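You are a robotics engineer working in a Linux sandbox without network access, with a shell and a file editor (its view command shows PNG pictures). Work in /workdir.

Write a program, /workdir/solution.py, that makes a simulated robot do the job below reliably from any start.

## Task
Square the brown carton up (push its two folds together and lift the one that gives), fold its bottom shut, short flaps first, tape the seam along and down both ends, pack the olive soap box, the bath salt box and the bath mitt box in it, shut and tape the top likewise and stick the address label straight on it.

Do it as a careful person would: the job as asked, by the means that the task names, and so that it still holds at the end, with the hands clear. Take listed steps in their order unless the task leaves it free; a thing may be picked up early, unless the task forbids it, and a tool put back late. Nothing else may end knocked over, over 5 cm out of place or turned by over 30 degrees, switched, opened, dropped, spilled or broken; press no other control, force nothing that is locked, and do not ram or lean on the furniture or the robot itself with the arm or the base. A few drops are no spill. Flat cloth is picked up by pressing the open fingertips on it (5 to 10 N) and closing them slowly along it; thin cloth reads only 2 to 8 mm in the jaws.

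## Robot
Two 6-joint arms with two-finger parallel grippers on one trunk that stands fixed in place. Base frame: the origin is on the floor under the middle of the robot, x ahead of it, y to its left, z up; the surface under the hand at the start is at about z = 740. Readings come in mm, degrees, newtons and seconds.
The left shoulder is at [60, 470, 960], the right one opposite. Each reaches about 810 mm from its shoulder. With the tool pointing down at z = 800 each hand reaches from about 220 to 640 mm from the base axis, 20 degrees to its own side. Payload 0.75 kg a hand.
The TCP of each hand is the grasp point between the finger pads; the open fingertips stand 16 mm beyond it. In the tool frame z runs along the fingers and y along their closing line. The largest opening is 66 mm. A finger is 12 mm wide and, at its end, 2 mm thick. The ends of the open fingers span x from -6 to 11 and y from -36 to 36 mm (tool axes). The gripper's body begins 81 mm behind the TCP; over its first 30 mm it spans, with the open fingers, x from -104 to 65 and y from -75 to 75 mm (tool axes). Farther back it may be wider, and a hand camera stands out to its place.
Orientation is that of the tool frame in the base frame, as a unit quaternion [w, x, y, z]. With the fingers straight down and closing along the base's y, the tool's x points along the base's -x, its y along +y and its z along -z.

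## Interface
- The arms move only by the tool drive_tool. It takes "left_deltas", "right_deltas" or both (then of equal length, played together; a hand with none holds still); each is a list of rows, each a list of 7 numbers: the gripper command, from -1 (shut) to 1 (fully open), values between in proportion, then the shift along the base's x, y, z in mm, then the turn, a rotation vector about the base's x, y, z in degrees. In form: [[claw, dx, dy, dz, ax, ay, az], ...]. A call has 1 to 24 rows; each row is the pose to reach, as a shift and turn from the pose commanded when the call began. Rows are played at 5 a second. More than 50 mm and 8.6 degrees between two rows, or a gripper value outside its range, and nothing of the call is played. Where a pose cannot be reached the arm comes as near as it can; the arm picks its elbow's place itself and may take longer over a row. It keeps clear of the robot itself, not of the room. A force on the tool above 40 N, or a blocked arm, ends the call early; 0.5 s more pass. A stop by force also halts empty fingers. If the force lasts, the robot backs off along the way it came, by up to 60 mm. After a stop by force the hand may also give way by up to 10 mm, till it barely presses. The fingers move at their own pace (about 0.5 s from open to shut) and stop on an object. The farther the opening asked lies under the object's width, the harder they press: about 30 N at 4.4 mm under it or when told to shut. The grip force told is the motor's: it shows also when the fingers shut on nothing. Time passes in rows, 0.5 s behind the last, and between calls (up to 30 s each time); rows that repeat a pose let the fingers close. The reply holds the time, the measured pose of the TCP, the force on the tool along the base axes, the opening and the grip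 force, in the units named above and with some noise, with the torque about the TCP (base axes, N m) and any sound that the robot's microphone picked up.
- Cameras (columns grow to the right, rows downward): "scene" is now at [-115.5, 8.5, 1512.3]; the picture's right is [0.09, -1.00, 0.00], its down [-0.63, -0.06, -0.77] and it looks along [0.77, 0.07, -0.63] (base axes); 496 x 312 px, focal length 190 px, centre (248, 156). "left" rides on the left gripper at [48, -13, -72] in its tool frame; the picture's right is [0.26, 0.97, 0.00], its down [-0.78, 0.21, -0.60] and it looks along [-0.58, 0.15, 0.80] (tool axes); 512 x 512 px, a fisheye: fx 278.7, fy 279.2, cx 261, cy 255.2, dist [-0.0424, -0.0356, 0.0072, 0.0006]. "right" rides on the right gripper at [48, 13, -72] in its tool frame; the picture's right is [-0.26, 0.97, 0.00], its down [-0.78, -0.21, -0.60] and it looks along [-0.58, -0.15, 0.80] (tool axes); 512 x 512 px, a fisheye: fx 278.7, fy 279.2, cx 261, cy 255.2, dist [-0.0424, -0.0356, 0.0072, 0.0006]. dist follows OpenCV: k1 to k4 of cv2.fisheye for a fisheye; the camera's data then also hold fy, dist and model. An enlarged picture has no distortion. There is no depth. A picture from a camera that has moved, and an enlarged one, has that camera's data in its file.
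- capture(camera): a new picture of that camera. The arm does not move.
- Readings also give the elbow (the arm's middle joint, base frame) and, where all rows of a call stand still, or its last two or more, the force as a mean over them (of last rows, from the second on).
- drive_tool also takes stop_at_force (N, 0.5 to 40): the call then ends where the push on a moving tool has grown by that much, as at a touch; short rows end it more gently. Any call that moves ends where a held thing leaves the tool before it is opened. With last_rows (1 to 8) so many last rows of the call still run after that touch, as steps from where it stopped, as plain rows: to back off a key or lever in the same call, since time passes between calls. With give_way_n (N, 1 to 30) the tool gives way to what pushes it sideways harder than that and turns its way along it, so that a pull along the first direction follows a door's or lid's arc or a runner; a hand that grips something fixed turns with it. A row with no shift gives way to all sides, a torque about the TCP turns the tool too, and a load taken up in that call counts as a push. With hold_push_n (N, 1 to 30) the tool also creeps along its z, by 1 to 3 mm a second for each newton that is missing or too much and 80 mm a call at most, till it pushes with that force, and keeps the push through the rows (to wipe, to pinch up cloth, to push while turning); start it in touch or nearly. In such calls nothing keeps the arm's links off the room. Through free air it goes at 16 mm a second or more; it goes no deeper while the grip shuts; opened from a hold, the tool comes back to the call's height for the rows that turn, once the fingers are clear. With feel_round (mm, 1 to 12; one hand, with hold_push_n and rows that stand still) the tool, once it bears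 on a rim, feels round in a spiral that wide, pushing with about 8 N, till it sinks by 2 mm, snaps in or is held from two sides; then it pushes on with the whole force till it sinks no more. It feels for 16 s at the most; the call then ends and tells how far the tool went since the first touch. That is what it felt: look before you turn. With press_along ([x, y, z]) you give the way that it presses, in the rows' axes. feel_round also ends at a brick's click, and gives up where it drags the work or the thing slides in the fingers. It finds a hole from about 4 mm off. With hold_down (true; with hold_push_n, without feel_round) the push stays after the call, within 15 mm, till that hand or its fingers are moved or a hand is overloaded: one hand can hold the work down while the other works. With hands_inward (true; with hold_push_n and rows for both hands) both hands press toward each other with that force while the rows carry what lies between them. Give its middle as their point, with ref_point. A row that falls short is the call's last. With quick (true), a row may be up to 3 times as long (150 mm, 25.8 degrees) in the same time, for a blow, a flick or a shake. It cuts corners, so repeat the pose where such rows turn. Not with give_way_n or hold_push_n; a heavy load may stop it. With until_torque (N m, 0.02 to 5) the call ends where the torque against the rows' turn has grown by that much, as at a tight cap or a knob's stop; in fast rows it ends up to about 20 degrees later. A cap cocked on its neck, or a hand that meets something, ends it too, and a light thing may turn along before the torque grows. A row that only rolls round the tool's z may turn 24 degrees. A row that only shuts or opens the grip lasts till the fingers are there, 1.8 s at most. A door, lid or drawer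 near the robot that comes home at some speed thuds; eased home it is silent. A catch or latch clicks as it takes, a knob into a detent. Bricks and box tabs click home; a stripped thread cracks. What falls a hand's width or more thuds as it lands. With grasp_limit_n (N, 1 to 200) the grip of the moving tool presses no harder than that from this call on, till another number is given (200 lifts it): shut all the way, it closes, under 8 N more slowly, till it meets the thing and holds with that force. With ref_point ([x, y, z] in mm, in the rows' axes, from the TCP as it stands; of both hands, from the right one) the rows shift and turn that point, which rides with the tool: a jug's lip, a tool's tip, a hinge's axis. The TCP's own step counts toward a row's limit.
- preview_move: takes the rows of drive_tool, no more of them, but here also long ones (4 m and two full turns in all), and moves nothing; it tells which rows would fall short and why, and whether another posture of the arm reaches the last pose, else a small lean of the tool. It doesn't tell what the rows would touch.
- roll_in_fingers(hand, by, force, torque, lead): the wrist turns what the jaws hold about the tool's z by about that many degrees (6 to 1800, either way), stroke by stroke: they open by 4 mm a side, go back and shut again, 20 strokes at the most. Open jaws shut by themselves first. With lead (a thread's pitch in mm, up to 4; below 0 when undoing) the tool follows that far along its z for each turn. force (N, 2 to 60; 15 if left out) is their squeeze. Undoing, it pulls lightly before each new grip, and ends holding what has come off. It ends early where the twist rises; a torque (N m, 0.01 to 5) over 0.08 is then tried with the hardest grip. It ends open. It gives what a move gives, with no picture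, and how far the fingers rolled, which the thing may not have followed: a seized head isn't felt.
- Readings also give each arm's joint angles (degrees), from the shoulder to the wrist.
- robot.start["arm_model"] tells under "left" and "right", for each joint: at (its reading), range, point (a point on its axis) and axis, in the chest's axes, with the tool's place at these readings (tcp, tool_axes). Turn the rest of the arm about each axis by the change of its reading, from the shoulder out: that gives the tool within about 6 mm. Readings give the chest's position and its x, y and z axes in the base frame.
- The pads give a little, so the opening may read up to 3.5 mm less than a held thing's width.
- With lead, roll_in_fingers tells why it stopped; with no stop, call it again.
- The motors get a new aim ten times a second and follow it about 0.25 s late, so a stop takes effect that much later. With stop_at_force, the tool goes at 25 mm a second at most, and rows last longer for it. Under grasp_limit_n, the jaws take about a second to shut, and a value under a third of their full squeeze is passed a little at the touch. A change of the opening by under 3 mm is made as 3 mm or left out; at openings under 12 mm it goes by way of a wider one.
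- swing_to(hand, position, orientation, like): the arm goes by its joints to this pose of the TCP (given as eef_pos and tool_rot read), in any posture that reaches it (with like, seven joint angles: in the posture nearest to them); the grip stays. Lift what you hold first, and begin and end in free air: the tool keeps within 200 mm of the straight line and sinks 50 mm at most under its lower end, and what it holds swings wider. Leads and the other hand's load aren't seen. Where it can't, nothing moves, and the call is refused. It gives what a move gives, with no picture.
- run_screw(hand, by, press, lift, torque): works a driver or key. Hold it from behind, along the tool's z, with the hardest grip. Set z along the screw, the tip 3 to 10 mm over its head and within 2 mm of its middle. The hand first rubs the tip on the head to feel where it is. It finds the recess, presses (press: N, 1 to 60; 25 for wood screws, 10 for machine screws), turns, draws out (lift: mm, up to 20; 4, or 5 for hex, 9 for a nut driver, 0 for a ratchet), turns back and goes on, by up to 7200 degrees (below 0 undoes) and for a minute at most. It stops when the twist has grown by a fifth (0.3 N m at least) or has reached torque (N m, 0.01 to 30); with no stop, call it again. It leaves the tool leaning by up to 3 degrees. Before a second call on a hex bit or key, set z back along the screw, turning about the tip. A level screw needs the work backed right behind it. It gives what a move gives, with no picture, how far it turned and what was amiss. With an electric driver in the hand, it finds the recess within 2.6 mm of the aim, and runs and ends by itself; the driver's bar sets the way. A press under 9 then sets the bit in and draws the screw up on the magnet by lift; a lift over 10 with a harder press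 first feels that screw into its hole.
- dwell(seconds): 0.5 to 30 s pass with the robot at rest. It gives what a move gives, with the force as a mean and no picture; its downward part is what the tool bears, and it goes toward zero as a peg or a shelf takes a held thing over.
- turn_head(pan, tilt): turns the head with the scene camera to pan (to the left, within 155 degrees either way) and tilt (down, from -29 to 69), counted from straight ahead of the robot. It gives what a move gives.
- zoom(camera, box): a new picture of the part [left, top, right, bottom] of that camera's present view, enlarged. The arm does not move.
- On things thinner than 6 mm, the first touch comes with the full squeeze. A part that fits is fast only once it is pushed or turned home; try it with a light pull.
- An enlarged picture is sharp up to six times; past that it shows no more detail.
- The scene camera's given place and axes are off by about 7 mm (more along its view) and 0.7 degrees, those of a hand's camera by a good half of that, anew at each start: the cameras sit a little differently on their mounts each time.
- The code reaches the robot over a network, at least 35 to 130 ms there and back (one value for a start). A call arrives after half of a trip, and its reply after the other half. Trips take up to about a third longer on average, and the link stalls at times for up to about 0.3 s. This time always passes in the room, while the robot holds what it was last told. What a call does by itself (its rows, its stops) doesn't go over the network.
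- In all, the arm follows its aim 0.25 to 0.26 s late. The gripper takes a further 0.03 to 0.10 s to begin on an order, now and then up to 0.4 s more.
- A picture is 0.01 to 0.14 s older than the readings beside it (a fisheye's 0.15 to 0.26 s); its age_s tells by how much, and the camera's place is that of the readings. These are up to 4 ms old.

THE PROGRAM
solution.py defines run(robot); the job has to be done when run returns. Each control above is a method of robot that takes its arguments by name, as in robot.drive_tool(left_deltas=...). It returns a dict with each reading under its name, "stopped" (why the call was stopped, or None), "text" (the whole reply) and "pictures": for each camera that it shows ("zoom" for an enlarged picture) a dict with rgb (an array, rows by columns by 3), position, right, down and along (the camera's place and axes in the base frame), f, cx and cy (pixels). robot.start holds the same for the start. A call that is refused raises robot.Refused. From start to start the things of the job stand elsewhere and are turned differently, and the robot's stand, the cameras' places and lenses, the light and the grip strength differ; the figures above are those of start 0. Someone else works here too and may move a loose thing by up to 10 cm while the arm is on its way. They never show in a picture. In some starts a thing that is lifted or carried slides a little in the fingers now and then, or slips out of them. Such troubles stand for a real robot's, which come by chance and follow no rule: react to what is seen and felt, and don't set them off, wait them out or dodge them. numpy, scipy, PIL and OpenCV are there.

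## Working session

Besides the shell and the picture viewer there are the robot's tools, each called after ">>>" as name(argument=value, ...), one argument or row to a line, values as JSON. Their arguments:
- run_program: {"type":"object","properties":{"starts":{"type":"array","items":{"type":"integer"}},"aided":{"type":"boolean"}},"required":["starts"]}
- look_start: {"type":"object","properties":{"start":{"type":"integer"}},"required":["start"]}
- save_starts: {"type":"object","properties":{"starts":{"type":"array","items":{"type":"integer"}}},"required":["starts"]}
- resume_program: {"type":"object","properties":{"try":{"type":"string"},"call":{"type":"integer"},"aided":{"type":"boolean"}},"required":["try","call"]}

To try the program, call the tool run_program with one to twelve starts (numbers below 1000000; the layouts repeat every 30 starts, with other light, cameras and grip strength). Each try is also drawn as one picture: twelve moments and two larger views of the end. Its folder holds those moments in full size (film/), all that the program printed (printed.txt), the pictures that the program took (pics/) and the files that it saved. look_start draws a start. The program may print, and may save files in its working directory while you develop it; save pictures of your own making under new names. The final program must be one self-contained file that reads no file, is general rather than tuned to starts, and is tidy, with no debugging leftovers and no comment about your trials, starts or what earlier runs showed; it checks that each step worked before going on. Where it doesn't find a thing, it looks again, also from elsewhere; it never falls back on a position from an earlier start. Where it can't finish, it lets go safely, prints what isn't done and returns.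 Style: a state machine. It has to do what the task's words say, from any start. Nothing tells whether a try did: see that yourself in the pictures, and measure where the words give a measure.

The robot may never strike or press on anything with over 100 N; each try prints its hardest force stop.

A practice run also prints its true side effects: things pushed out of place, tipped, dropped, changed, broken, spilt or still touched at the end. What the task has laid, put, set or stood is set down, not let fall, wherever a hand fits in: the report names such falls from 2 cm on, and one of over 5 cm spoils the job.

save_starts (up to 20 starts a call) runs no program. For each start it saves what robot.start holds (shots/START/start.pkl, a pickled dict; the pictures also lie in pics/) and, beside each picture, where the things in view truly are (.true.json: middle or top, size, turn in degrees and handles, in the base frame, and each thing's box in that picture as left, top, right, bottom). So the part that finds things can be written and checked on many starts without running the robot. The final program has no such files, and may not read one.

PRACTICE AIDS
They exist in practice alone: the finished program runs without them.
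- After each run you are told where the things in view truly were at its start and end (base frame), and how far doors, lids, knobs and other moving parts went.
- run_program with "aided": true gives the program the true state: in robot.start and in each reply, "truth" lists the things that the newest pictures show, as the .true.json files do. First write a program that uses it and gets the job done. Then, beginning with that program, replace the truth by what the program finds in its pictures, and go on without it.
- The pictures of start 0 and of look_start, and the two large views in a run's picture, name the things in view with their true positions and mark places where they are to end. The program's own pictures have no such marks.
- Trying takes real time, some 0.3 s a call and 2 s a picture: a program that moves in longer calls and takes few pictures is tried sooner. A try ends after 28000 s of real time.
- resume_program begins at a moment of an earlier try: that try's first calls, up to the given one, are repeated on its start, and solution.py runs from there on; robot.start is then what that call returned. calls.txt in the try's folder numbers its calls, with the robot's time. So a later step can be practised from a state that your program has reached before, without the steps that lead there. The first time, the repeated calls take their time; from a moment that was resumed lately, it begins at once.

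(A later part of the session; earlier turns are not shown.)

```bash
cd /workdir && sed -n 800,1200p src/c_job.py
```

```text
        rig.go(right, at(wall, -3, 3, push), step=3)
        landing = 16 + 4 * min(self.attempt, 3)
        rig.go(right, at(wall, 7, 3, 2), at(wall + 2, above, 0), at(landing, above, -3), step=5, pause=1)
        self.follow_gun()
        if (self.roller_lag - self.roller_trim) @ self.seam[1] > 10:
            rig.go(right, at(landing - 10, above + 8, -3), step=5, pause=1)
        for _ in range(2):
            for _ in range(2):
                rig.go(right, at(landing, above, -3), step=5, pause=1)
                miss = self.roller_lag - self.roller_trim
                print("  miss", miss)
                if norm(miss) < 4:
                    break
                self.roller_trim = np.clip(self.roller_trim + miss, -15, 15)
            rig.go(right, at(landing, ROLLER_RADIUS, -3), at(landing, ROLLER_RADIUS, -3, 1.5, TAPE_PRESS), step=4.5, pause=2)
            if self.follow_gun() < 10:
                break
        print("  landed", (self.roller_lag - self.roller_trim) @ self.seam[1], dict(rig.heard))
        sunk = self.roller_lag[2] - self.roller_trim[2]
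        print("  sunk", sunk)
        if sunk > 12:
            rig.go(right, at(wall - 30, 0, 0), step=10)
            raise Trouble("the roller has not come onto the flaps")
        if rig.heard["snap"] > snaps:
            self.clear_gun()
            self.follow_gun()
            return "tape_first_end"
        self.roller_trim[2] = np.clip(-sunk, -8, 8)
        rig.go(right, at(85, ROLLER_RADIUS, -8, 1, TAPE_PRESS), step=4.5)
        note_gun(self)
        return "tape_seam"

    def tape_seam(self):
        """The left hand makes way and the roller runs on. Under both loads the upturned carton would sway on its flaps."""
        rig, left, right, at = self.rig, self.left, self.right, self.roller_at
        top, run, across = self.seam
        rig.relax(left)
        rig.shift(left, 20 * EZ - 50 * left.aim.rot[:, 2], step=10)
        spot = top + 48 * across - 5 * run
        above, flat = choose(left, ([tip_at(spot + 25 * EZ, rot, grip=OPEN), tip_at(spot + 3 * EZ, rot, -12 * EZ)]
                                    for lean in (60, 55, 50) for sideways in (0, 10, 20)
                                    for rot in [rolled(tool_leaning(-across, lean, sideways), 90)]))
        rig.go(left, Aim(left.aim.pos + 60 * across + 20 * run), replace(above, pos=above.pos + 40 * across), above)
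        rig.settle(left, tolerance=2)
        for along in np.arange(SEAM - 50, SEAM + 5, 6):
            rig.go(right, at(along, ROLLER_RADIUS, -8, 1, TAPE_PRESS), step=4, pause=1)
            if along - (self.roller_lag - self.roller_trim) @ run + PRY_RUN * self.prying > SEAM - 24:
                break
        note_gun(self)
        rig.go(left, replace(flat, load=NO_LOAD), step=6)
        rig.move({left: flat, right: at(SEAM - 18, ROLLER_RADIUS + 2, -8)}, pause=2)
        self.roller_trim = -WALL_DRIFT * across
        self.follow_gun()
        self.carton = self.eye.glimpse(self.carton)
        return "tape_last_end"

    def tape_last_end(self):
        """Lead the tape over the edge, push harder till it is heard to stick, and roll it down the end wall."""
        rig, right, at = self.rig, self.right, self.roller_at
        wall = SEAM + ROLLER_RADIUS + 6
        leans = (74, 70, 67, 64, 61, 58)[2 * (self.end == TOP):]
        lean = max(leans, key=lambda lean: min(right.least_bend([at(wall + 10, 2, lean), at(wall, -14, lean, -7)]), 58))

        def pushing(height, push):
            """The hand rolls back by as much as the gun has given way in the jaws."""
            aim = at(wall, height, lean, -push)
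            return replace(aim, rot=rolled(aim.rot, -np.interp(self.prying, *PRY_TURN)))

        rig.go(right, at(wall - 4, ROLLER_RADIUS + 2, -5), at(wall + 8, 10, 30), at(wall + 10, 2, lean), step=10, swivel=4)
        rig.go(right, at(wall + 10, -14, lean), step=4)
        rips, push = rig.heard["rip"], 2.0
        for height in range(-17, -34, -2):
            before = self.prying
            rig.go(right, pushing(height, push), step=4, swivel=2, pause=2)
            print("  push", push, right.width, right.lag)
            push = min(push + (1.5 if self.prying < before + 0.5 else 0.3), 11)
            if rig.heard["rip"] > rips:
                break
        for height in np.linspace(height, -52, 4)[1:]:
            rig.go(right, pushing(height, max(push, 7 - self.prying / 3)), step=2.5, swivel=2)
            print("  down", push, right.width, right.lag)
        rig.go(right, Aim(), pause=1)
        note_gun(self)
        return "cut_tape"

    def cut_tape(self):
        rig, right, at = self.rig, self.right, self.roller_at
        wall = SEAM + ROLLER_RADIUS
        rig.go(right, at(wall + 28, -TAPE_END - 5, 54), at(wall + 45, -TAPE_END, 30), at(wall + 50, 60, 0), step=10)
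        rig.go(right, at(SEAM - 60, 60, -20), self.gun_ready(), step=20)
        self.follow_gun()
        return "return_gun"

    def lay_gun_down(self):
        """Where it lay at first. With its nose on the table, the gun is turned back in the jaws."""
        rig, right = self.rig, self.right
        self.gun = gun = replace(self.gun, origin=self.lane.gun.origin, axes=self.lane.gun.axes)
        rig.go(right, self.gun_lifted(), step=20)
        rig.go(right, gun.tipped(ON_NOSE, 25), gun.tipped(ON_NOSE), step=10)
        rig.go(right, *self.tipping()[-2::-1], step=12, swivel=5)
        rig.relax(right)
        rig.grip(right, jaws(50))
        self.held = None
        rig.shift(right, 55 * EZ, step=14)
        rig.shift(right, 60 * EZ - 25 * right.aim.rot[:, 2])

    def return_gun(self):
        self.review = "check_tape"
        self.rig.relax(self.left)
        self.rig.shift(self.left, 40 * EZ - 50 * self.left.aim.rot[:, 2], step=14)
        self.lay_gun_down()
        return "check_tape"

    def check_tape(self):
        """The seam and the near end are judged by sight; the far end, which is hidden, was judged by ear."""
        task = f"tape the {END_NAMES[self.end]}"
        self.stand_back(self.carton)
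        if not self.eye.is_taped(*self.seam):
            if self.attempt < 4:
                return "review_taping"
            self.doubtful.append(task)
        self.tick(task)
        self.review = "review_turn" if self.end == BOTTOM else "take_label"
        return "turn_over" if self.end == BOTTOM else "take_label"

    # ------------------------------------------------------------ packing

    def turn_over(self):
        """Both hands squeeze the long walls near the open end, lift the carton and roll it over between them."""
        rig, carton = self.rig, self.carton
        _, run, across = self.seam
        start, high = carton.middle - SQUEEZE_OFFSET * EZ, TABLE + 170

        def route(inward, spot, swing, roll):
            def pose(share, height, clear=0.0, force=SQUEEZE, dip=8):
                toward = turn(EZ, share * swing) @ inward
                rot = rolled(tool_along(cos(dip) * toward - sin(dip) * EZ, np.cross(EZ, toward)), (share - 0.5) * roll * (inward @ across))
                centre = np.append((start + share * (spot - start))[:2], height)
                return tip_at(centre - toward * (WIDTH / 2 + CARD + clear), rot, force * toward, SHUT)

            up, down, low, steep = start[2], TABLE + HEIGHT / 2 + SQUEEZE_OFFSET + 8, 13, 26
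            return [pose(0, up + 90, 28, 0, steep), pose(0, up, 18, 0, steep), pose(0, up, 0, 0, low), pose(0, up, dip=low),
                    pose(0, up + 20, dip=low), *(pose(share, high) for share in np.linspace(0, 1, 16)),
                    pose(1, down + 14, dip=low), pose(1, down, dip=low), pose(1, down, 0, 0, low),
                    pose(1, down + 5, 20, 0, steep), pose(1, down + 110, 28, 0, steep)]

        def plans():
            for least_room in (18, 10, 2):
                for (spot, direction), roll in itertools.product(self.lane.turning_places(), (180, -180)):
                    swing = wrap(direction - bearing(run), 180)
                    routes = {self.left: route(-across, spot, swing, roll), self.right: route(across, spot, swing, roll)}
                    if min(self.lane.room(aims[-4:-1]) for aims in routes.values()) > least_room:
                        signs = {arm: next((sign for sign in (1, -1) if arm.least_bend(aims, sign) > LEAST_BEND), 0)
                                 for arm, aims in routes.items()}
                        if all(signs.values()):
                            yield spot, swing, routes, signs
            raise Trouble("the carton cannot be turned over where it stands")

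        spot, swing, routes, signs = next(plans())
        print("  turn to", spot, swing + bearing(run), [round(self.lane.room(aims[1:4])) for aims in routes.values()], [round(self.lane.room(aims[-4:-1])) for aims in routes.values()])
        for arm, aims in routes.items():
            rig.swing(arm, aims[0], signs[arm])
        self.confirm_carton()

        def part(first, last, **options):
            rig.move({arm: aims[first:last] for arm, aims in routes.items()}, **options)

        part(1, 2, step=16)
        rig.settle(*rig.arms, tolerance=2)
        part(2, 4, step=5, pause=1)
        self.held = "carton", rig.arms
        for first, last, step, swivel in ((4, 6, 10, 3), (6, 13, 14, 6), (13, -4, 14, 6)):
            part(first, last, step=step, swivel=swivel)
            note(self, "turning")
            print("  span", norm(self.left.tip - self.right.tip))
            if norm(self.left.tip - self.right.tip) < WIDTH - 12:
                self.held = None
                raise Trouble("the carton is not between the hands")
        part(-4, -2, step=4, pause=1)
        self.held = None
        part(-2, None, step=14)
        self.end = TOP
        self.stand_back(carton.standing(spot, bearing(run) + swing, bottom_up=False))
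        return "place_carton"

    def over_slot(self, z, aside, pitch, bank):
        """Aim with the next box above its place in the carton, or aside from that toward the near flap."""
        _, run, across = self.seam
        point = self.carton.middle - self.boxes_left[0].slot * run - aside * across
        return tip_at(np.append(point[:2], z), pitched(-across, pitch, bank, -run), BOX_WEIGHT * EZ)

    def over_rim(self):
        """Aims with the next box beside the carton and above it, at a height that clears the flaps."""
        top, _, across = self.seam
        z = top[2] + FLAP + self.boxes_left[0].size[2] + 5
        high, = choose(self.left, ([self.over_slot(z, 16 - pitch / 2, pitch, bank)] for pitch, bank in CARRY_TILTS))
        return replace(high, pos=high.pos + 150 * across), high

    def take_box(self):
        """Take the next box by its top, so that the hand need not go down between the flaps."""
        rig, left = self.rig, self.left
        box = self.eye.box(self.boxes_left[0])
        length, thickness, _ = box.kind.size
        outward = unit((box.top - left.shoulder) * (1, 1, 0))
        along = heading(box.yaw) * np.sign(heading(box.yaw) @ outward)
        spot = box.top - GRIP_DEPTH * EZ + (length - 55) / 3 * along
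        above, grasp = choose(left, ([tip_at(spot + 45 * EZ, rot, grip=OPEN), tip_at(spot, rot)]
                                     for pitch, bank in PICK_TILTS for rot in [pitched(along, pitch, bank, outward)]))
        beside, _ = self.over_rim()
        self.arrive(left, above, 60)
        if norm(self.eye.box(box.kind).top - box.top) > 9:
            raise Trouble(f"the {box.kind.name} is not where it was")
        rig.go(left, grasp, step=10)
        rig.settle(left, tolerance=2)
        rig.grip(left, SHUT, grasp_limit_n=BOX_SQUEEZE)
        if not thickness - 5 < left.width < thickness + 4:
            rig.grip(left, OPEN)
            raise Trouble(f"the {box.kind.name} is not between the fingers")
        free, lifted = (tip_at(spot + offset, grasp.rot, BOX_WEIGHT * EZ) for offset in (20 * EZ, 85 * EZ - 25 * outward))
        midway = (lifted.pos + beside.pos) / 2 + 25 * EZ
        midway = Aim(midway, tool(bearing(midway - left.shoulder), 20))
        self.held, self.way_back = ("box", [left]), [free, grasp]
        rig.go(left, free, step=8)
        rig.go(left, lifted, step=22)
        self.way_back = [midway, lifted, free, grasp]
        rig.go(left, midway, beside, step=22)
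        self.way_back.insert(0, beside)
        return "set_box_in"

    def sink_box(self, floor):
        """Down till the box stands or the hand rests on the flaps. Higher up, a small lag is only the joints' friction."""
        left = self.left
        while left.aim.pos[2] + TIP > floor - 5:
            before = left.tip[2]
            self.rig.shift(left, -7 * EZ, step=3.5)
            if before - left.tip[2] < 4.5 and left.lag[2] < (-6 if left.tip[2] < floor + 18 else -15):
                return

    def set_box_in(self):
        rig, left, kind = self.rig, self.left, self.boxes_left[0]
        length, thickness, height = kind.size
        self.carton = self.eye.glimpse(self.carton)
        self.confirm_carton()
        beside, high = self.over_rim()
        aside = 18 + 2 * self.attempt + (100 - length) / 6
        low, = choose(left, ([self.over_slot(self.seam[0][2] + 5, aside, pitch, bank)] for pitch, bank in kind.tilts), easy=50)
        floor = TABLE + 2 * CARD + height - GRIP_DEPTH
        rig.go(left, high, step=22)
        self.way_back.insert(0, high)
        rig.settle(left, tolerance=3)
        rig.go(left, low, step=10, swivel=3)
        self.way_back.insert(0, low)
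        rig.settle(left, tolerance=2)
        self.sink_box(floor)
        note_box(self, kind)
        print("  set down", left.tip[2] - floor, left.width)
        if left.tip[2] > floor + 28 or left.width < thickness - 8:
            raise Trouble(f"the {kind.name} has not come to stand in the carton")
        rig.relax(left)
        rig.grip(left, jaws(thickness + 12), grasp_limit_n=200)
        self.held = None
        rig.go(left, *(replace(aim, load=NO_LOAD) for aim in (low, high, beside)), step=16, swivel=4)
        note_box(self, kind)
        self.tick(f"pack the {kind.name}")
        self.stand_back(self.carton)
        return "place_carton"

    # ------------------------------------------------------------ labelling

    def label_place(self):
        """Where the label belongs: on the near flap, along the seam."""
        top, run, across = self.seam
        return Label(top - (WIDTH / 4 + 1) * across + np.clip(top[0] - 380, -28, 28) * run, -run)

    def label_pin(self, joints):
        """Aims of the left hand above the label's far end and on it, when the right arm has these joint angles."""
        _, run, across = self.seam
        place = self.label_place()
        spot = place.middle + 22 * place.along + 8 * across
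        return choose(self.left, ([tip_at(spot + 40 * EZ, rot, grip=jaws(24)), tip_at(spot + 2 * EZ, rot, -6 * EZ)]
                                  for lean in (45, 35, 52, 58, 64) for sideways in (0, -7, -13, 7, -19)
                                  for rot in [tool_leaning(-across, lean, sideways, closing=run)]), beside=(self.right, joints))

    def take_label(self):
        """Pinch the end that stands out from the feeder and draw the label off."""
        rig, right = self.rig, self.right
        label, place = self.eye.label(), self.label_place()

        def taking(grasp):
            pinch, back = label.pinched(grasp), -label.along
            steep = label.pinched((min(grasp[0] + 22, 65), *grasp[1:])).rot
            return [Aim(pinch.pos + 28 * back + 6 * EZ, pinch.rot, jaws(22), NO_LOAD), Aim(pinch.pos),
                    Aim(pinch.pos + 30 * back + 10 * EZ), Aim(pinch.pos + 72 * back + 45 * EZ),
                    Aim(pinch.pos + 65 * back + 110 * EZ, steep), Aim(pinch.pos + 30 * back + 165 * EZ)]

        def laying(grasp):
            laid = place.pinched(grasp)
            return [replace(laid, pos=laid.pos + 90 * EZ), laid, Aim(laid.pos - 25 * place.along + 8 * EZ)]

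        def easiest(route, aside, roll, sign):
            options = [(pitch, aside, roll) for pitch in LABEL_PITCHES]
            return max(((min(right.least_bend(route(grasp), sign), EASY_BEND), grasp, sign) for grasp in options), key=lambda o: o[0])

        def worth(plan):
            """Turning the wrist over on the way with the label counts against a plan."""
            (bend, _, sign), (bend_laid, _, sign_laid) = plan
            return min(bend, bend_laid) - 12 * (sign != sign_laid)

        def works(plan):
            (bend, _, _), (bend_laid, grasp, sign) = plan
            laid = place.pinched(grasp)
            with suppress(Trouble):
                return min(bend, bend_laid) > LEAST_BEND and self.label_pin(right.solve(laid.pos, laid.rot, flex_sign=sign))

        plans = [plan for aside in LABEL_ASIDES for roll in (90, -90)
                 for plan in itertools.product(*([easiest(route, aside, roll, sign) for sign in (1, -1)] for route in (taking, laying)))]
        plan = next(filter(works, sorted(plans, key=worth, reverse=True)), None)
        if plan is None:
            raise Trouble("the label is out of reach")
        (_, grasp, sign), (_, self.label_grasp, self.label_sign) = plan
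        print("  plan", plan)
        before, pinch, *off = taking(grasp)
        rig.swing(right, replace(before, pos=before.pos + 70 * EZ), sign)
        rig.go(right, before)
        rig.settle(right, tolerance=1.5)
        if self.attempt < 3 and self.eye.has_shifted(label):
            raise Trouble("the label is not where it was")
        rig.go(right, pinch, step=8)
        rig.settle(right, tolerance=1.5)
        rig.grip(right, SHUT)
        note_label(self)
        rig.go(right, *off[:2], step=6)
        rig.go(right, *off[2:], step=16)
        note_label(self)
        if self.eye.still_shows(label):
            raise Trouble("the label has not come with the fingers")
        self.review = "lay_label"
        return "lay_label"

    def lay_label(self):
        rig, right = self.rig, self.right
        self.carton = self.eye.carton(self.carton)
        place = self.label_place()
        laid = place.pinched(self.label_grasp)
        rig.swing(right, replace(laid, pos=laid.pos + 90 * EZ), self.label_sign)
        rig.settle(right, tolerance=1.5)
        self.confirm_carton()
        self.held, self.review = ("label", [right]), "smooth_label"
        rig.go(right, Aim(laid.pos + 45 * EZ + 8 * place.along), step=8)
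        rig.go(right, Aim(laid.pos + 25 * EZ + 3 * place.along), Aim(laid.pos + 6 * EZ), step=4)
        note_label(self)
        return "press_label"

    def press_label(self):
        """The left hand pins the far end while the right one lets go."""
        rig, left, right = self.rig, self.left, self.right
        place, (above, on) = self.label_place(), self.label_pin(right.planned)
        self.arrive(left, above, 50)
        rig.go(left, on, step=6, pause=1)
        note_label(self)
        rig.grip(right, jaws(10))
        self.held = None
        rig.shift(right, -25 * place.along + 3 * EZ, step=3)
        note_label(self)
        rig.shift(right, 70 * EZ)
        rig.go(left, replace(above, load=NO_LOAD))
        self.stand_back(self.carton)
        return "smooth_label"

    def smooth_label(self):
        """Dab the label down where it has come to lie."""
        rig, right = self.rig, self.right
        place = self.eye.stuck_label(self.label_place())
        spots = [place.middle + along * place.along for along in (-36, -12, 12, 36)]
        closing = np.cross(EZ, place.along)
        dabs = choose(right, ([tip_at(spot + height * EZ, rot, -force * EZ, jaws(30))
                               for spot in spots for height, force in ((14, 0), (1, 7), (14, 0))]
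                              for tilt, roll in ((0, 0), (0, 180), (6, 0)) for rot in [rolled(tool_leaning(closing, tilt), roll)]))
        self.arrive(right, dabs[0], 60)
        rig.go(right, *dabs, step=7)
        self.withdraw(right, 50, 30)
        self.stand_back(self.carton)
        note_label(self)
        return "check_label"

    def check_label(self):
        place = self.label_place()
        askew = wrap(bearing(self.eye.stuck_label(place).along) - bearing(place.along), 180)
        print("  askew", askew)
        if abs(askew) < 8:
            self.tick("stick the label on")
        return "give_up" if self.doubtful + self.to_do else None


def run(robot):
    job = Job(robot)
    while job.state:
        job.step()
```

```bash
cd /workdir && cat dev.py && cat tools/rec.py && cat tools/dry2.py && cat tools/ends.py
```

```text
"""dev harness: builds the program from src/, logs, saves the job at each state, resumes"""
import sys,os,glob,pickle,types,builtins,traceback,re,json
import numpy as np
np.set_printoptions(precision=1,suppress=True,linewidth=200)
def source(): return ''.join(open(f).read() for f in sorted(glob.glob('/workdir/src/[a-z]_*.py')))
if not os.path.exists('/tmp/prog.py') or open('/tmp/prog.py').read()!=source(): open('/tmp/prog.py','w').write(source())
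M=types.ModuleType('prog'); sys.modules['prog']=M
exec(compile(source(),'/tmp/prog.py','exec'),M.__dict__)
from prog import *
def log(*a,**k):
    with open('log.txt','a') as f: builtins.print(*a,file=f,**k)
M.print=lambda *a:log(*(('!!',) if len(a)==1 and not a[0].startswith(' ') else ()),*a)
def ii(v): return '('+','.join(str(int(round(x))) for x in v)+')'
class Tap:
    live=None
    def __init__(s,robot): Tap.live=robot; s.n=0; s.truth={}; s.loud=False; s.rig=None; s.note(robot.start)
    @property
    def start(s): return Tap.live.start
    @property
    def Refused(s): return Tap.live.Refused
    def note(s,r):
        for t in r.get('truth') or []: s.truth[t['name']]=dict(t,call=s.n)
    def __getattr__(s,name):
        if name.startswith('__'): raise AttributeError(name)
        def f(**k):
            r=getattr(Tap.live,name)(**k); s.n+=1; s.note(r); s.last={k:v for k,v in r.items() if k.endswith("force")}
            x=' | '.join(l[:200] for l in r['text'].split('\n') if l and not l.startswith(('stops so far','time_s','left_','right_','chest','head pan','left joints allow','right joints allow')))
            if name in('drive_tool','swing_to','dwell') and (s.loud or x):
                o=f'[{s.n}] {name[:5]}'
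                for a in s.rig.arms:
                    if a.side+'_deltas' in k or k.get('hand')==a.side:
                        p=np.array(r[a.side+'_eef_pos']); o+=f" {a.side[0].upper()} p{ii(p)} e{np.round(p-a.aim.pos,1)} F{ii(r[a.side+'_force'])} w{r[a.side+'_width']:.1f}"
                log(o,x)
            return r
        return f
NAMES={FRONT:'front',RIGHT_WALL:'right',BACK:'back',LEFT_WALL:'left'}
def true_carton(tap,prior):
    T={k[13:]:t for k,t in tap.truth.items() if k.startswith('brown carton') and t['call']==tap.n}
    c=replace(prior,flaps=dict(prior.flaps))
    for w in ('left wall','right wall'):
        if w in T: c.shear=T[w]['now']
    if 'back wall' in T: c.shear=180-T['back wall']['now']
    obs=[]
    for w,n in NAMES.items():
        k=n+' wall' if w else ''
        if k in T: obs.append((w,None,np.array(T[k]['centre'],float)))
        for e,m in ((BOTTOM,'bottom'),(TOP,'top')):
            t=T.get(f'{n} {m} flap')
            if t: c.flaps[w,e]=t['now']; obs.append((w,e,np.array(t['centre'],float)))
    def mk(x): return replace(c,origin=prior.origin+x[:3],axes=turn_by(x[3:])@prior.axes)
    def res(x):
        d=mk(x); o=[x*1e-3]
        for w,e,p in obs:
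            if e is None: m,a,n=d.wall_frame(w); o.append(m+n*CARD/2-p)
            else: h,a,out,n=d.flap_frame((w,e)); o.append(h+out*FLAP/2+n*CARD/2-p)
        return np.concatenate(o)
    r=least_squares(res,np.zeros(6),loss='soft_l1',f_scale=1.5); d=mk(r.x); d.err=np.abs(r.fun).max(); d.seen=len(obs); return d
def show(c): return f"mid{ii(c.middle)} u{bearing(c.axes[:,0]):.0f} uz={np.degrees(np.arcsin(c.axes[2,0])):.0f} vz={np.degrees(np.arcsin(np.clip(c.axes[2,1],-1,1))):.0f} th={c.shear:.0f} B{ii([c.flaps[w,BOTTOM] for w in range(4)])} T{ii([c.flaps[w,TOP] for w in range(4)])}"
REC=[]
def keep(**k):
    with open('rec.pkl','ab') as f: pickle.dump(k,f)
def cur(tap,name):
    t=tap.truth.get(name); return t if t and t['call']==tap.n else None
class Watch(Eye):
    """the real eye, compared with the truth where there is one"""
    def zoom(s,point,half):
        c,rgb=Eye.zoom(s,point,half); s.lastpic=dict(call=s.robot.n,camera=c,rgb=rgb,error=s.error,col=s.table_colour,front=s.front,truth=[t for t in s.robot.truth.values() if t['call']==s.robot.n]); return c,rgb
    def keep(s,kind,**k): keep(kind=kind,**s.lastpic,**k)
    def __getstate__(s): return {k:v for k,v in s.__dict__.items() if k!='lastpic'}
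    def calibrate(s):
        r=Eye.calibrate(s); log('  calib',r,s.error,*[a.offset for a in s.rig.arms],[round(a.true_state(rd,a.offset)[0][2]+16*a.true_state(rd,a.offset)[1][2,2]-z,1) for a,rd,z in s.touches]); return r
    def versus(s,c,tag):
        t=true_carton(s.robot,c); f=cur(s.robot,'brown carton'); o=''
        if t.seen>2: o=f" ERR{ii(c.middle-t.middle)} yaw{wrap(bearing(c.axes[:,0])-bearing(t.axes[:,0])):.0f} th{c.shear-t.shear:.0f} {({k:round(c.flaps[k]-t.flaps[k]) for k in c.flaps if abs(c.flaps[k]-t.flaps[k])>6}) or ''}"
        elif f: o=f" err{ii(c.point(0,0,-CARD/2)-f['centre'])} yaw{wrap(bearing(c.axes[:,0])-f['yaw'],180):.0f} tilt{f['tilt']}"
        log(f'  {tag}[{s.robot.n}]',show(c),o); return t
    def likeliest(s,guesses,*flaps):
        try: c=Eye.likeliest(s,guesses,*flaps)
        except Trouble: s.keep('carton',prior=guesses[0],flaps=flaps,found=None); raise
        s.versus(c,'wide'); s.keep('wide',found=c,guesses=guesses); return c
    def carton(s,prior,*flaps):
        try: c=Eye.carton(s,prior,*flaps)
        except Trouble: s.keep('carton',prior=prior,flaps=flaps,found=None); raise
        s.versus(c,'look'); s.keep('carton',prior=prior,flaps=flaps,found=c); return c
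    def glimpse(s,prior,*flaps):
        c=Eye.glimpse(s,prior,*flaps); s.versus(c,'glim' if c is not prior else 'BLIND'); s.keep('glimpse',prior=prior,flaps=flaps,found=c); return c
    def nearest(s,prior,*flaps):
        r=Eye.nearest(s,prior,*flaps)
        if sys._getframe(1).f_code.co_name=='confirm_carton': s.versus(r[0],'conf'); s.keep('confirm',prior=prior,found=r[0])
        return r
    def is_taped(s,*a): r=Eye.is_taped(s,*a); s.keep('tape',args=a,found=r); return r
    def off(s,name,pos,yaw,found):
        t=cur(s.robot,name); s.keep(name,found=found)
        log(f'  {name[-8:]}[{s.robot.n}]',ii(pos[:2]),round(yaw),t and f"err{ii((pos-t['centre'])[:2])} {wrap(yaw-t['yaw'],180):.0f}"); return found
    def gun(s): g=Eye.gun(s); return s.off('red tape gun',g.origin,bearing(g.axes[:,0]),g)
    def box(s,k): b=Eye.box(s,k); return s.off(k.name,b.top,b.yaw,b)
    def label(s,**k): l=Eye.label(s,**k); return s.off('address label',l.middle,bearing(l.along)-90,l)
    def stuck_label(s,p): l=Eye.stuck_label(s,p); return s.off('address label',l.middle,bearing(l.along)-90,l)
    def lane(s,p): l=Eye.lane(s,p); log('  lane',l.front,l.back,l.pin); return l
def note(job,tag):
    e=job.eye; e.zoom(job.carton.middle,300); t=true_carton(e.robot,job.carton); e.keep('note',tag=tag,state=job.state,prior=job.carton,true=t)
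    if t.seen>2: log(f'  {tag}[{e.robot.n}]',show(t))
def note_gun(job):
    g,a,e=job.gun,job.right,job.eye; G=a.rot@g.hand_rot.T; o=a.pos-G@g.hand_pos
    e.zoom(o+G@vec(60,-20,0),250); t=cur(e.robot,'red tape gun'); e.keep('held gun',state=job.state,origin=o,axes=G,gun=replace(g),pos=a.pos,rot=a.rot,carton=job.carton)
    top,run,across=job.seam; d=o+G@ROLLER-top+103.5*run
    log(f"  roller[{e.robot.n}] u,w,z",ii([d@run,d@across,d[2]]),f'lean {np.degrees(np.arcsin(-G[:,0]@run)):.0f} rips {[*job.rig.heard.values()]}',t and f"true-believed in gun axes{ii(G.T@(vec(*t['centre'])-o))} tilt {t.get('tilt')} w{a.width:.1f}")
def note_box(job,box):
    e=job.eye; e.zoom(job.carton.middle+40*EZ,200); t=cur(e.robot,box.name); top,run,across=job.seam; e.keep('packed',box=box,carton=job.carton)
    if t: d=vec(*t['centre'])-job.carton.middle; log(f'  box[{e.robot.n}] slot,w',ii([-d@run,d@across]),t['foot_top_z'],'yaw',round(wrap(t['yaw']-bearing(across),180)),'tilt',t['tilt'])
def note_label(job):
    a,e=job.right,job.eye; e.zoom(a.tip+30*a.rot[:,2] if a.pos[1]>-600 or a.pos[2]<1000 else job.carton.middle+50*EZ,180); t=cur(e.robot,'address label'); e.keep('held label',state=job.state,pos=a.pos,rot=a.rot,carton=job.carton)
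    p=job.label_place()
    if t: log(f'  label[{e.robot.n}]',ii(t['centre']),'yaw',t['yaw'],'tilt',t['tilt'],t['foot_top_z'],'tip',ii(a.tip),'w',a.width,'place',ii(p.middle),round(bearing(p.along)-90))
M.note,M.note_gun,M.note_box,M.note_label=note,note_gun,note_box,note_label
EDGE={0:242,1:320,2:262,3:248,4:244,5:220,6:230,7:250,8:320,9:236,10:256,11:238,12:228,13:250,14:210,15:220,16:250,17:294,18:252,19:260,20:264,21:240,22:220,23:254,24:292,25:302,26:308,27:294,28:246,29:224}
def things(n): return {t['name']:t for t in json.load(open(f'/workdir/shots/{n}/all.json'))}
def layout(gun): return min(range(30),key=lambda n:norm(vec(*things(n)['red tape gun']['centre'])-gun))
def go(robot,resume=None,until=None,loud=(),first=None,eye=Watch,most=3):
    """resume=(run prefix,call); stops before state until"""
    if resume:
        Tap.live=robot; job=pickle.load(open(f'/workdir/runs/{resume[0]}/state{resume[1]}.pkl','rb')); tap=job.rig.robot
        if first: job.state=first
    else:
        saves={}; tap=Tap(robot); job=Job(tap); job.eye=eye(job.rig); tap.rig=job.rig
    while True:
        pickle.dump(job,open(f'state{tap.n}.pkl','wb')); log(f'== {job.state} @{tap.n}')
        if job.state is None or job.state==until or (job.state=='recover' and sum(n for k,n in job.tries.items() if k[0]=='recover')>=most): break
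        tap.loud=job.state in loud or loud=='all'
        try: job.step()
        except Exception as e:
            log('!!',repr(e),[f'{f.name}:{f.lineno}' for f in traceback.extract_tb(e.__traceback__)][2:]); break
    if job.state is None and job.end==TOP:
        try: far_wall(job)
        except Exception as e: log('  far wall',repr(e))
    return job
def far_wall(job):
    top,run,across=job.seam; a=job.right
    aim,=choose(a,([Aim(top-(SEAM/2+d)*run+h*EZ-s*across,tool(bearing(run)+az,tilt),OPEN)] for d,h,s in((70,50,0),(50,50,30),(40,60,50)) for az in(0,-30,-50) for tilt in(0,10,20)),easy=50)
    job.hover(a,aim,60); job.rig.go(a,aim,pause=2); p=job.rig.robot.capture(camera='right')['pictures']['right']; keep(kind='far',call=job.rig.robot.n,rgb=p['rgb']); job.rig.shift(a,50*EZ); job.park(a)
def why(arm,aims,near=None,beside=None):
    lo,hi=M.JOINT_LOW,M.JOINT_HIGH; M.JOINT_LOW,M.JOINT_HIGH=lo-999,hi+999; last=arm.aim
    for a in aims:
        last=a.after(last); q=arm.solve(last.pos,last.rot,near); near=q if q is not None else near
        log('  ',arm.side[0],ii(last.pos),None if q is None else ii(q),f'gap {trunk_gap(last):.0f}',q is not None and f'{trunk_gap(arm.as_read(q)):.0f}',q is not None and beside and [(round(hand_gap(last,o)),round(hand_gap(arm.as_read(q),beside[0].as_read(beside[0].solve(o.pos,o.rot))))) for o in beside[1]])
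    M.JOINT_LOW,M.JOINT_HIGH=lo,hi
M.why=why
def load(robot,run,call):
    Tap.live=robot; return pickle.load(open(f'/workdir/runs/{run}/state{call}.pkl','rb'))
def gun_truth(job,tag):
    g,a,e=job.gun,job.right,job.eye; o,G=g.pose(a.pos,a.rot); e.zoom(o+G@vec(60,-20,0),250); t=cur(e.robot,'red tape gun')
    e.keep('held gun',state=tag,origin=o,axes=G,gun=replace(g),pos=a.pos,rot=a.rot,carton=job.carton,width=a.width)
    log(f"  {tag}[{e.robot.n}] t-b{ii(G.T@(vec(*t['centre'])-o))} tilt {t['tilt']} vs {np.degrees(np.arccos(G[2,2])):.0f} foot {t['foot_top_z'][0]} w{a.width:.1f} F{e.robot.last.get('right_finger_force')}")
def drop(job,mode):
    """practice only: open the jaws at a point of the carry"""
    rig,a,at=job.rig,job.right,job.roller_at
    if mode=='home': rig.go(a,job.gun_lifted(),step=20)
    if mode=='mid': rig.go(a,job.gun_lifted().toward(job.gun_ready(),0.5),step=20)
    if mode in('wall','over','near'): job.state='hold_flaps'; job.step()
    if mode=='wall': rig.go(a,at(-42,-55,3),step=12)
    if mode in('over','near'):
        rig.relax(job.left); rig.shift(job.left,20*EZ-50*job.left.aim.rot[:,2],step=10); job.park(job.left); rig.go(a,at(-30,85,0),at(SEAM-60,85,-20),step=12)
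    if mode=='near': rig.go(a,at(SEAM+60,60,0),step=12)
    with suppress(Trouble): rig.grip(a,OPEN); rig.wait(1)
    with suppress(Trouble): rig.grip(a,SHUT)
    job.state='recover'
def after(job,until=None,loud=(),most=5):
    tap=job.rig.robot
    while True:
        pickle.dump(job,open(f'state{tap.n}.pkl','wb')); log(f'== {job.state} @{tap.n}')
        if job.state is None or job.state==until or (job.state=='recover' and sum(n for k,n in job.tries.items() if k[0]=='recover')>=most): break
        tap.loud=job.state in loud or loud=='all'
        try: job.step()
        except Exception as e:
            log('!!',repr(e),[f'{f.name}:{f.lineno}' for f in traceback.extract_tb(e.__traceback__)][2:]); break
def fallen(job):
    e=job.eye; e.zoom(WORK_MIDDLE,760); t=cur(e.robot,'red tape gun'); e.keep('fallen wide',carton=job.carton,lane=job.lane); log('  fallen',t)
    if t: e.zoom(vec(*t['centre']),270); e.keep('fallen',carton=job.carton,lane=job.lane)
def fail_boxes():
    """practice only: each box's first set-down is called a failure"""
    real=M.Job.sink_box
    def sink(job,floor):
        real(job,floor)
        log('  sunk',round(job.left.tip[2]-floor),job.left.lag)
        if job.attempt==1: raise Trouble('practice failure')
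    M.Job.sink_box=sink
"""rec.py: load records of a run"""
import sys,pickle,glob; sys.path.insert(0,'/workdir')
from dev import *
import builtins; print=builtins.print
def recs(run):
    o=[]
    with open(f'/workdir/runs/{run}/rec.pkl','rb') as f:
        while True:
            try: o.append(pickle.load(f)); o[-1].setdefault('front',EDGE[int(run.split('start')[1])%30])
            except EOFError: return o
def pic(r): return Picture(r['camera'].corrected(r['error']),r['rgb'],r['col'],r.get('front',100))
def sheet(ims,cols,out='/workdir/v/a.png',scale=1):
    ims=[cv2.resize(np.ascontiguousarray(i),None,fx=scale,fy=scale,interpolation=cv2.INTER_AREA if scale<1 else cv2.INTER_CUBIC) for i in ims]
    h,w=max(i.shape[0] for i in ims),max(i.shape[1] for i in ims); ims=[np.pad(i,((0,h-i.shape[0]),(0,w-i.shape[1]),(0,0))) for i in ims]
    while len(ims)%cols: ims.append(ims[0]*0)
    cv2.imwrite(out,np.vstack([np.hstack(ims[i:i+cols]) for i in range(0,len(ims),cols)])[...,::-1])
def tag(im,t): im=np.ascontiguousarray(im).copy(); cv2.putText(im,str(t),(4,16),0,0.55,(255,255,0),2); return im
def draw(im,cam,faces,col=(0,255,0)):
    for f in faces: cv2.polylines(im,[np.round(16*cam.project(f)).astype(np.int32)],True,col,1,cv2.LINE_AA,4)
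    return im
_C={}
def at(run,call):
    if run not in _C: _C[run]=recs(run)
    return min(_C[run][::-1],key=lambda r:abs(r['call']-call))
def shots(run,*pairs,cols=3,scale=0.9,crop=(slice(None),slice(None))): sheet([tag(at(f'{run}_start{s}',c)['rgb'][crop],f'{s}@{c}') for s,c in pairs],cols,scale=scale)
def files(run,*nums,cols=4,scale=0.66,crop=(slice(None),slice(None))):
    ims=[]
    for n in nums:
        s,n=n if isinstance(n,tuple) else ('',n)
        ims.append(tag(cv2.imread(glob.glob(f'/workdir/runs/{run}{s}/pics/{n:03d}_*.png')[0])[...,::-1][crop],f'{s} {n}'))
    sheet(ims,cols,scale=scale)
"""kinematic dry run of the src/ program over starts: dry2.py start.. (U=state to stop at, V=1 to print the log)"""
import sys,os,pickle,glob,json; sys.path.insert(0,'/workdir')
import tempfile; os.chdir(tempfile.mkdtemp())
from dev import *
import dev
class Fake:
    class Refused(Exception): pass
    def __init__(s,st): s.start=st; s.rig=None
    def __getattr__(s,n):
        def f(**k):
            for key in ('left_deltas','right_deltas'):
                p=np.zeros(7)
                for r in k.get(key,[]):
                    if norm(np.array(r[1:4])-p[1:4])>50 or norm(turn_between(turn_by(p[4:]),turn_by(r[4:])))>8.6: log('!! ROW TOO LONG',key,np.round(np.array(r)-p,1))
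                    p=np.array(r)
            r=dict(s.start,text='rip',stopped=None,truth=[]); r['pictures']=dict(s.start['pictures'],zoom=s.start['pictures']['scene']); return r
        return f
orig=Arm.read; cur=[]
def read(a,reply):
    if a.aim is None: return orig(a,reply)
    a.pos,a.rot,a.joints=a.aim.pos,a.aim.rot,a.planned; a.width=(a.aim.grip+1)*33 if a.aim.grip>-1 else (20 if a.side=='right' and a.pos[1]<-150 and a.pos[2]<800 else 3.0)
    if cur and 'box' in cur[0].state and a.aim.grip==-1: a.width=(cur[0].boxes_left or BOXES)[0].size[1]-1
    a.reading=(*a.as_sent(a.planned),a.planned-a.offset)
    a.worst=min(getattr(a,'worst',99),np.minimum(a.planned-JOINT_LOW,JOINT_HIGH-a.planned).min())
Arm.read=read
def td(j,arm,point,rot,table=0): j.rig.go(arm,tip_at(point,rot)); return point[2]
Job.touch_down=td
class DryEye(Eye):
    def carton(s,prior,*f): return replace(prior,shear=90) if prior.shear>80 else prior
    def face(s,p): pass
    def nearest(s,prior,*f): return prior,999
    def glimpse(s,prior,*f): return prior
    def is_taped(s,*a): return True
    def has_moved(s,g): return False
    def has_shifted(s,l): return False
    def still_shows(s,*a): return False
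    def stuck_label(s,p): return p
    def held_gun(s,g,a): return g.slipped(float(os.environ.get('PIV',0))-g.pivot)
    def is_raised(s,c,f): return c.flaps[f]<-20
    def sight_hand(s,a): pass
    def calibrate(s):
        if not s.error.any():
            s.error+=1; r=np.random.default_rng(st_no+1000*int(os.environ.get('SEED',0)))
            for a in s.rig.arms: a.offset=r.normal(size=6)*OFFSET_SPREAD*float(os.environ.get('OFF',0))
        return [20,20]
    def flat_carton(s):
        T=s.robot.truth; yaw=T['brown carton inside']['yaw']; c=vec(*T['brown carton back wall']['centre'])-140*heading(yaw); return Carton(vec(*c[:2],TABLE+CARD),turn(EZ,yaw))
    def gun(s): t=s.robot.truth['red tape gun']; return Gun(vec(*t['centre']),turn(EZ,t['yaw']))
    def box(s,kind): t=s.robot.truth[kind.name]; return Box(kind,vec(*t['centre'][:2],t['foot_top_z'][1]),t['yaw'])
    def label(s,**k): t=s.robot.truth['address label']; return Label(vec(*t['centre']),heading(t['yaw']+90))
    def lane(s,p): return Lane(EDGE[st_no],{5:545,11:595}.get(st_no,EDGE[st_no]+425),p,s.gun(),[s.box(k) for k in BOXES])
Tap.last=None
if os.environ.get('FAILBOX'):
    fail_boxes(); DryEye.likeliest=lambda s,g,*f:g[0]; DryEye.shows_inside=lambda *a:False
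    Rig.lower0=Rig.lower; Rig.lower=lambda s,*a,**k:(log('!! FALLBACK') if sys._getframe(1).f_code.co_name=='put_box_back' else None,Rig.lower0(s,*a,**k))[1]
M.note=M.note_box=M.note_label=M.note_gun=lambda *a:None
def grid(x,y,z): return np.array([(a,b,c) for a in x for b in y for c in z],float)
L=np.linspace
from functools import lru_cache
from scipy.spatial.distance import cdist
def hand_points(arm,aim): return aim.pos+hand_local((aim.grip+1)*16.5 if aim.grip>-1 else 0,arm.sign)@aim.rot.T
@lru_cache(None)
def hand_local(h,sg):
    P=[grid((-6-t*20,6+t*24),(-h-2-t*32,-h,h,h+2+t*32),(-97*t,)) for t in L(0,1,7)]
    P+=[grid(L(-28,28,5),L(-66,66,13),(-97,-116,-135)),grid(L(-104,-55,3),(-22,0,22),(-97,-145)),grid((38,65),(0,26*sg),(-80,-105)),grid((-35,0,35),(-35,0,35),(-160,-190,-216))]
    return np.vstack(P)+(0,0,TIP)
GUNP=np.vstack([[ROLL+52.5*heading(a)+z*EZ for a in range(0,360,20) for z in(-26,26)],grid(L(-153,-35,5),(-29,-7),(-15,15)),grid((125,150),(-63,-25),(-29,26))])
def boxdist(P,c,size,yaw):
    q=np.abs((P-c)@turn(EZ,yaw))-np.asarray(size)/2; return np.min(np.linalg.norm(np.maximum(q,0),axis=1)+np.minimum(q.max(1),0))
def obstacles(j):
    T=j.rig.robot.truth; o={}
    for k in BOXES:
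        if k in j.boxes_left: t=T[k.name]; o[k.name[-8:-4]]=lambda P,t=t:boxdist(P,vec(*t['centre']),t['size'],t['yaw'])
    g=T['red tape gun']; G=turn(EZ,g['yaw']); gc=vec(*g['centre'])
    def gun(P):
        Q=(P-gc)@G; r=np.maximum(np.hypot(*(Q-ROLL)[:,:2].T)-52.5,np.abs(Q[:,2])-29).min()
        return min(r,boxdist(Q,vec(-94,-18,0),(118,22,30),0),boxdist(Q,vec(120,-35,0),(60,56,58),0))
    o['gun']=gun; l=T['address label']; o['feed']=lambda P:boxdist(P,vec(*l['centre'][:2],777)+38*heading(l['yaw']+90),(120,118,75),l['yaw'])
    f=[t for k,t in T.items() if t.get('size',[0])[0]==420]; f=f[0] if f else dict(centre=(j.lane.back+96 if j.lane else 800,0,0),yaw=-90,size=(900,))
    def leaf(P):
        Q=(P-vec(*f['centre'][:2],740))@turn(EZ,f['yaw']+90); return np.maximum.reduce([(-96+Q[:,2]*0.364-Q[:,0])*0.94,np.abs(Q[:,1])-f['size'][0]/2,Q[:,2]-265]).min()
    o['leaf']=leaf; return o
def check(tag,P,skip=()):
    for k,f in obstacles(cur[0]).items():
        if k not in skip:
            key=tag+'>'+k; d=f(P); low[key]=min(low.get(key,999),d)
            if d<6 and os.environ.get('V'): log('   near',key,round(d),'tip',ii(P[:4].mean(0)),'pt',ii(min(P,key=lambda p:f(p[None]))))
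def carton_points(c):
    P=[]
    for w in range(4):
        m,a,n=c.wall_frame(w); P+=[m+a*i+c.axes[:,1]*k+n*CARD for i in L(-.5,.5,9) for k in L(-48,48,4)]
        for e in (BOTTOM,TOP):
            h,a,o,n=c.flap_frame((w,e)); P+=[h+a*i+o*k+n*CARD for i in L(-.5,.5,9) for k in (35,70)]
    return np.array(P)
adv=Arm.advance; low={}
def advance(a,aim,q=None):
    r=adv(a,aim,q); k=a.side[0]; low[k]=min(low.get(k,999),a.planned[2]); low['gap']=min(low.get('gap',999),trunk_gap(aim))
    if cur:
        j=cur[0]; held=k=='r' and j.gun is not None and ('tape' in j.state or 'gun' in j.state)
        P=hand_points(a,aim); check(k,P,['gun']*held+['feed']*(j.state=='take_label')+([(j.boxes_left or BOXES)[0].name[-8:-4]] if 'box' in j.state else []))
        low[k+'>table']=min(low.get(k+'>table',999),P[28+28:,2].min()-740)
        o=j.left if k=='r' else j.right
        if norm(o.aim.pos-aim.pos)<300: low['hands']=min(low.get('hands',999),cdist(P,hand_points(o,o.aim)).min())
        if held and j.gun.hand_pos is not None and aim.grip==-1:
            G=aim.rot@j.gun.hand_rot.T; Q=aim.pos+(GUNP-j.gun.hand_pos)@G.T; check('G',Q,['gun'])
            if 'gun' in j.state: low['G>carton']=min(low.get('G>carton',999),cdist(Q,j.cp).min())
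        if j.state in('fold_short_flaps','hand_over') and k=='r':
            for fl in j.long_flaps:
                h,al,o,n=j.carton.with_flaps({fl:min(j.carton.flaps[fl],0)}).flap_frame(fl); Q=np.abs((P-h-35*o-CARD/2*n)@np.array([unit(al),o,n]).T)-(100,35,CARD/2)
                low[k+'>long']=min(low.get(k+'>long',999),np.min(np.linalg.norm(np.maximum(Q,0),axis=1)+np.minimum(Q.max(1),0)))
        if 'gun' in j.state and k=='r': low['r>carton']=min(low.get('r>carton',999),cdist(P,j.cp).min())
    return r
Arm.advance=advance
swg=Rig.swing
def swing(rig,arm,aim,flex_sign=1):
    q0=arm.planned; swg(rig,arm,aim,flex_sign); q1=arm.planned; j=cur[0]
    if j.carton is None: return
    C=carton_points(j.carton); ds=[]
    for t in L(0,1,25):
        p,r,ax,pts=arm.chain(q0+t*(q1-q0)); P=hand_points(arm,Aim(p,r,arm.aim.grip))
        F=np.array([pts[2]+k*(pts[3]-pts[2]) for k in L(0,1,10)])
        ds.append(min(cdist(P,C).min(),cdist(F,C).min()-40))
        if 0<t<1: check('S'+arm.side[0],P)
    k='S'+arm.side[0]+('p' if norm(arm.aim.pos-PARKED[arm.side])<30 else 'h')+'>C'
    if min(ds)<min(30,ds[0]-2,ds[-1]-2): low[k+f'({min(ds):.0f}@{np.argmin(ds)})']=0
Rig.swing=swing
stp=Job.step
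def step(j):
    cur[:]=[j]; low.clear(); name=j.state; j.cp=carton_points(j.carton) if j.carton else None; stp(j)
    if name not in('survey','calibrate'): check('C',carton_points(j.carton))
    if name=='square': check('C',carton_points(replace(j.carton,shear=135)))
    bad=[f'{k}{v:.0f}' for k,v in low.items() if v<((-8 if 'last_end' in name else 3) if k=='gap' else 7 if len(k)>1 else 55 if k=='r' and ('gun' in name or 'tape' in name) else 48)]
    if bad: log('!!',name,*bad)
Job.step=step
ch=M.choose
def choose(arm,routes,**k):
    routes=list(routes)
    try: return ch(arm,routes,**k)
    except Trouble:
        log('offset',arm.offset)
        for r in routes[:int(os.environ.get('NR',8))]:
            why(arm,r[:1]+r[1:][-int(os.environ.get("NL",2)):])
        raise
M.choose=choose
for st_no in map(int,sys.argv[1:]):
    open('log.txt','w').close()
    st=pickle.load(open(f'/workdir/shots/{st_no}/start.pkl','rb')); st['truth']=json.load(open(f'/workdir/shots/{st_no}/all.json'))
    job=go(Fake(st),eye=DryEye,until=os.environ.get('U'),most=9 if os.environ.get('FAILBOX') else 0)
    Z=open('log.txt').read().strip().split('\n')
    if os.environ.get('V'): print('\n'.join(Z))
    else: print(st_no,[l for l in Z if l.startswith('==')][-1],*[l[2:200]+';' for l in Z if l.startswith(('!!',os.environ.get('P','!!'))) and 'practice' not in l and not (os.environ.get('FAILBOX') and re.match('!! (?!recover|set.box|take.box|FALL|Not|give|.*Error)',l))][:12])
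"""ends.py RUN: printed output, last picture of each try -> v/a.png"""
import sys,glob,os; sys.path.insert(0,'/workdir/tools')
from rec import *
ims=[]
for d in sorted(glob.glob(f'/workdir/runs/{sys.argv[1]}_start*')):
    s=d.split('start')[1]; p=d+'/printed.txt'; print(s,int(s)%30,open(p).read().strip().replace('\n',' | ')[:600] if os.path.exists(p) else '(nothing printed)')
    f=max(glob.glob(d+'/pics/*_zoom.png'),key=lambda p:int(p.split('/')[-1].split('_')[0])); ims.append(tag(cv2.imread(f)[...,::-1],s))
sheet(ims,3,scale=0.9)
```

```bash
cd /workdir && python3 tools/ends.py 110 && ls runs/110_start811171 runs/110_start503885 && cat runs/110_start503885/calls.txt | sed -n 60,150p | cut -c1-160
```

```text
273557 17 
298990 10 
411469 19 
434487 27 
503885 5 open carton: the carton has stayed flat | make room: the work is out of the left arm's reach | make room: the work is out of the left arm's reach | make room: the work is out of the left arm's reach | make room: the work is out of the left arm's reach | Not done: square the carton up, fold the bottom shut, tape the bottom, pack the olive soap box, pack the bath salt box, pack the bath mitt box, fold the top shut, tape the top, stick the label on
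619962 12 
731422 22 
811171 1 take box: a move was stopped (stopped in row 3 (left hand): the held thing left the tool; the commanded pose is now the measured one) | take box: a move was stopped (stopped in row 4 (left hand): the held thing left the tool; the commanded pose is now the measured one) | take box: the bath mitt box is not between the fingers | take box: the bath mitt box is not between the fingers | take box: the bath mitt box is not between the fingers | Not done: pack the bath mitt box, fold the top shut, tape the top, stick the label on
837692 2 take box: a move was stopped (stopped in row 1 (left hand): the held thing left the tool; the commanded pose is now the measured one)
948396 6 
runs/110_start503885:
calls.txt
film
film.png
pics
printed.txt
solution.py

runs/110_start811171:
calls.txt
film
film.png
pics
printed.txt
solution.py
60 75.1 s zoom
61 76.1 s drive_tool
62 77.1 s drive_tool
63 78.1 s drive_tool
64 79.0 s drive_tool
65 80.0 s drive_tool
66 82.5 s swing_to
67 84.0 s drive_tool
68 84.0 s zoom
69 85.1 s drive_tool
70 86.1 s drive_tool
71 87.0 s drive_tool
72 90.4 s drive_tool
73 91.5 s drive_tool
74 92.8 s drive_tool
75 95.2 s swing_to
76 97.7 s swing_to
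77 97.8 s zoom
78 98.1 s zoom
79 100.7 s swing_to
80 102.2 s drive_tool
81 102.3 s zoom
82 103.4 s drive_tool
83 104.4 s drive_tool
84 106.1 s drive_tool
85 109.2 s swing_to
86 110.5 s drive_tool
87 111.5 s drive_tool
88 112.5 s drive_tool
89 113.4 s drive_tool
90 114.4 s drive_tool
91 115.6 s drive_tool
92 116.3 s drive_tool
93 118.7 s drive_tool
94 124.1 s drive_tool
95 125.9 s drive_tool
96 128.8 s drive_tool
97 129.6 s drive_tool
98 131.4 s drive_tool
99 132.7 s drive_tool
100 135.8 s swing_to
101 138.3 s swing_to
102 138.3 s zoom
103 138.7 s zoom
104 141.8 s swing_to
105 143.1 s drive_tool
106 143.2 s zoom
107 144.3 s drive_tool
108 145.3 s drive_tool
109 146.2 s drive_tool
110 147.2 s drive_tool
111 148.8 s drive_tool
112 151.1 s swing_to
113 152.5 s drive_tool
114 153.5 s drive_tool
115 154.4 s drive_tool
116 155.4 s drive_tool
117 156.4 s drive_tool
118 157.5 s drive_tool
119 159.1 s drive_tool
120 161.1 s drive_tool
121 166.5 s drive_tool
122 169.3 s drive_tool
123 173.3 s drive_tool
124 177.2 s drive_tool
125 178.8 s drive_tool
126 181.0 s drive_tool
127 185.0 s swing_to
128 187.3 s swing_to
129 187.3 s zoom
130 188.0 s zoom
131 188.5 s zoom
132 189.6 s drive_tool
133 189.7 s zoom
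134 190.9 s zoom
135 191.2 s zoom
136 194.1 s swing_to
137 195.5 s drive_tool
138 195.5 s zoom
139 196.7 s drive_tool
140 197.6 s drive_tool
141 198.6 s drive_tool
142 199.5 s drive_tool
143 200.5 s drive_tool
144 203.0 s swing_to
145 204.6 s drive_tool
146 204.6 s zoom
147 205.8 s drive_tool
148 206.7 s drive_tool
149 207.7 s drive_tool
150 208.7 s drive_tool
```

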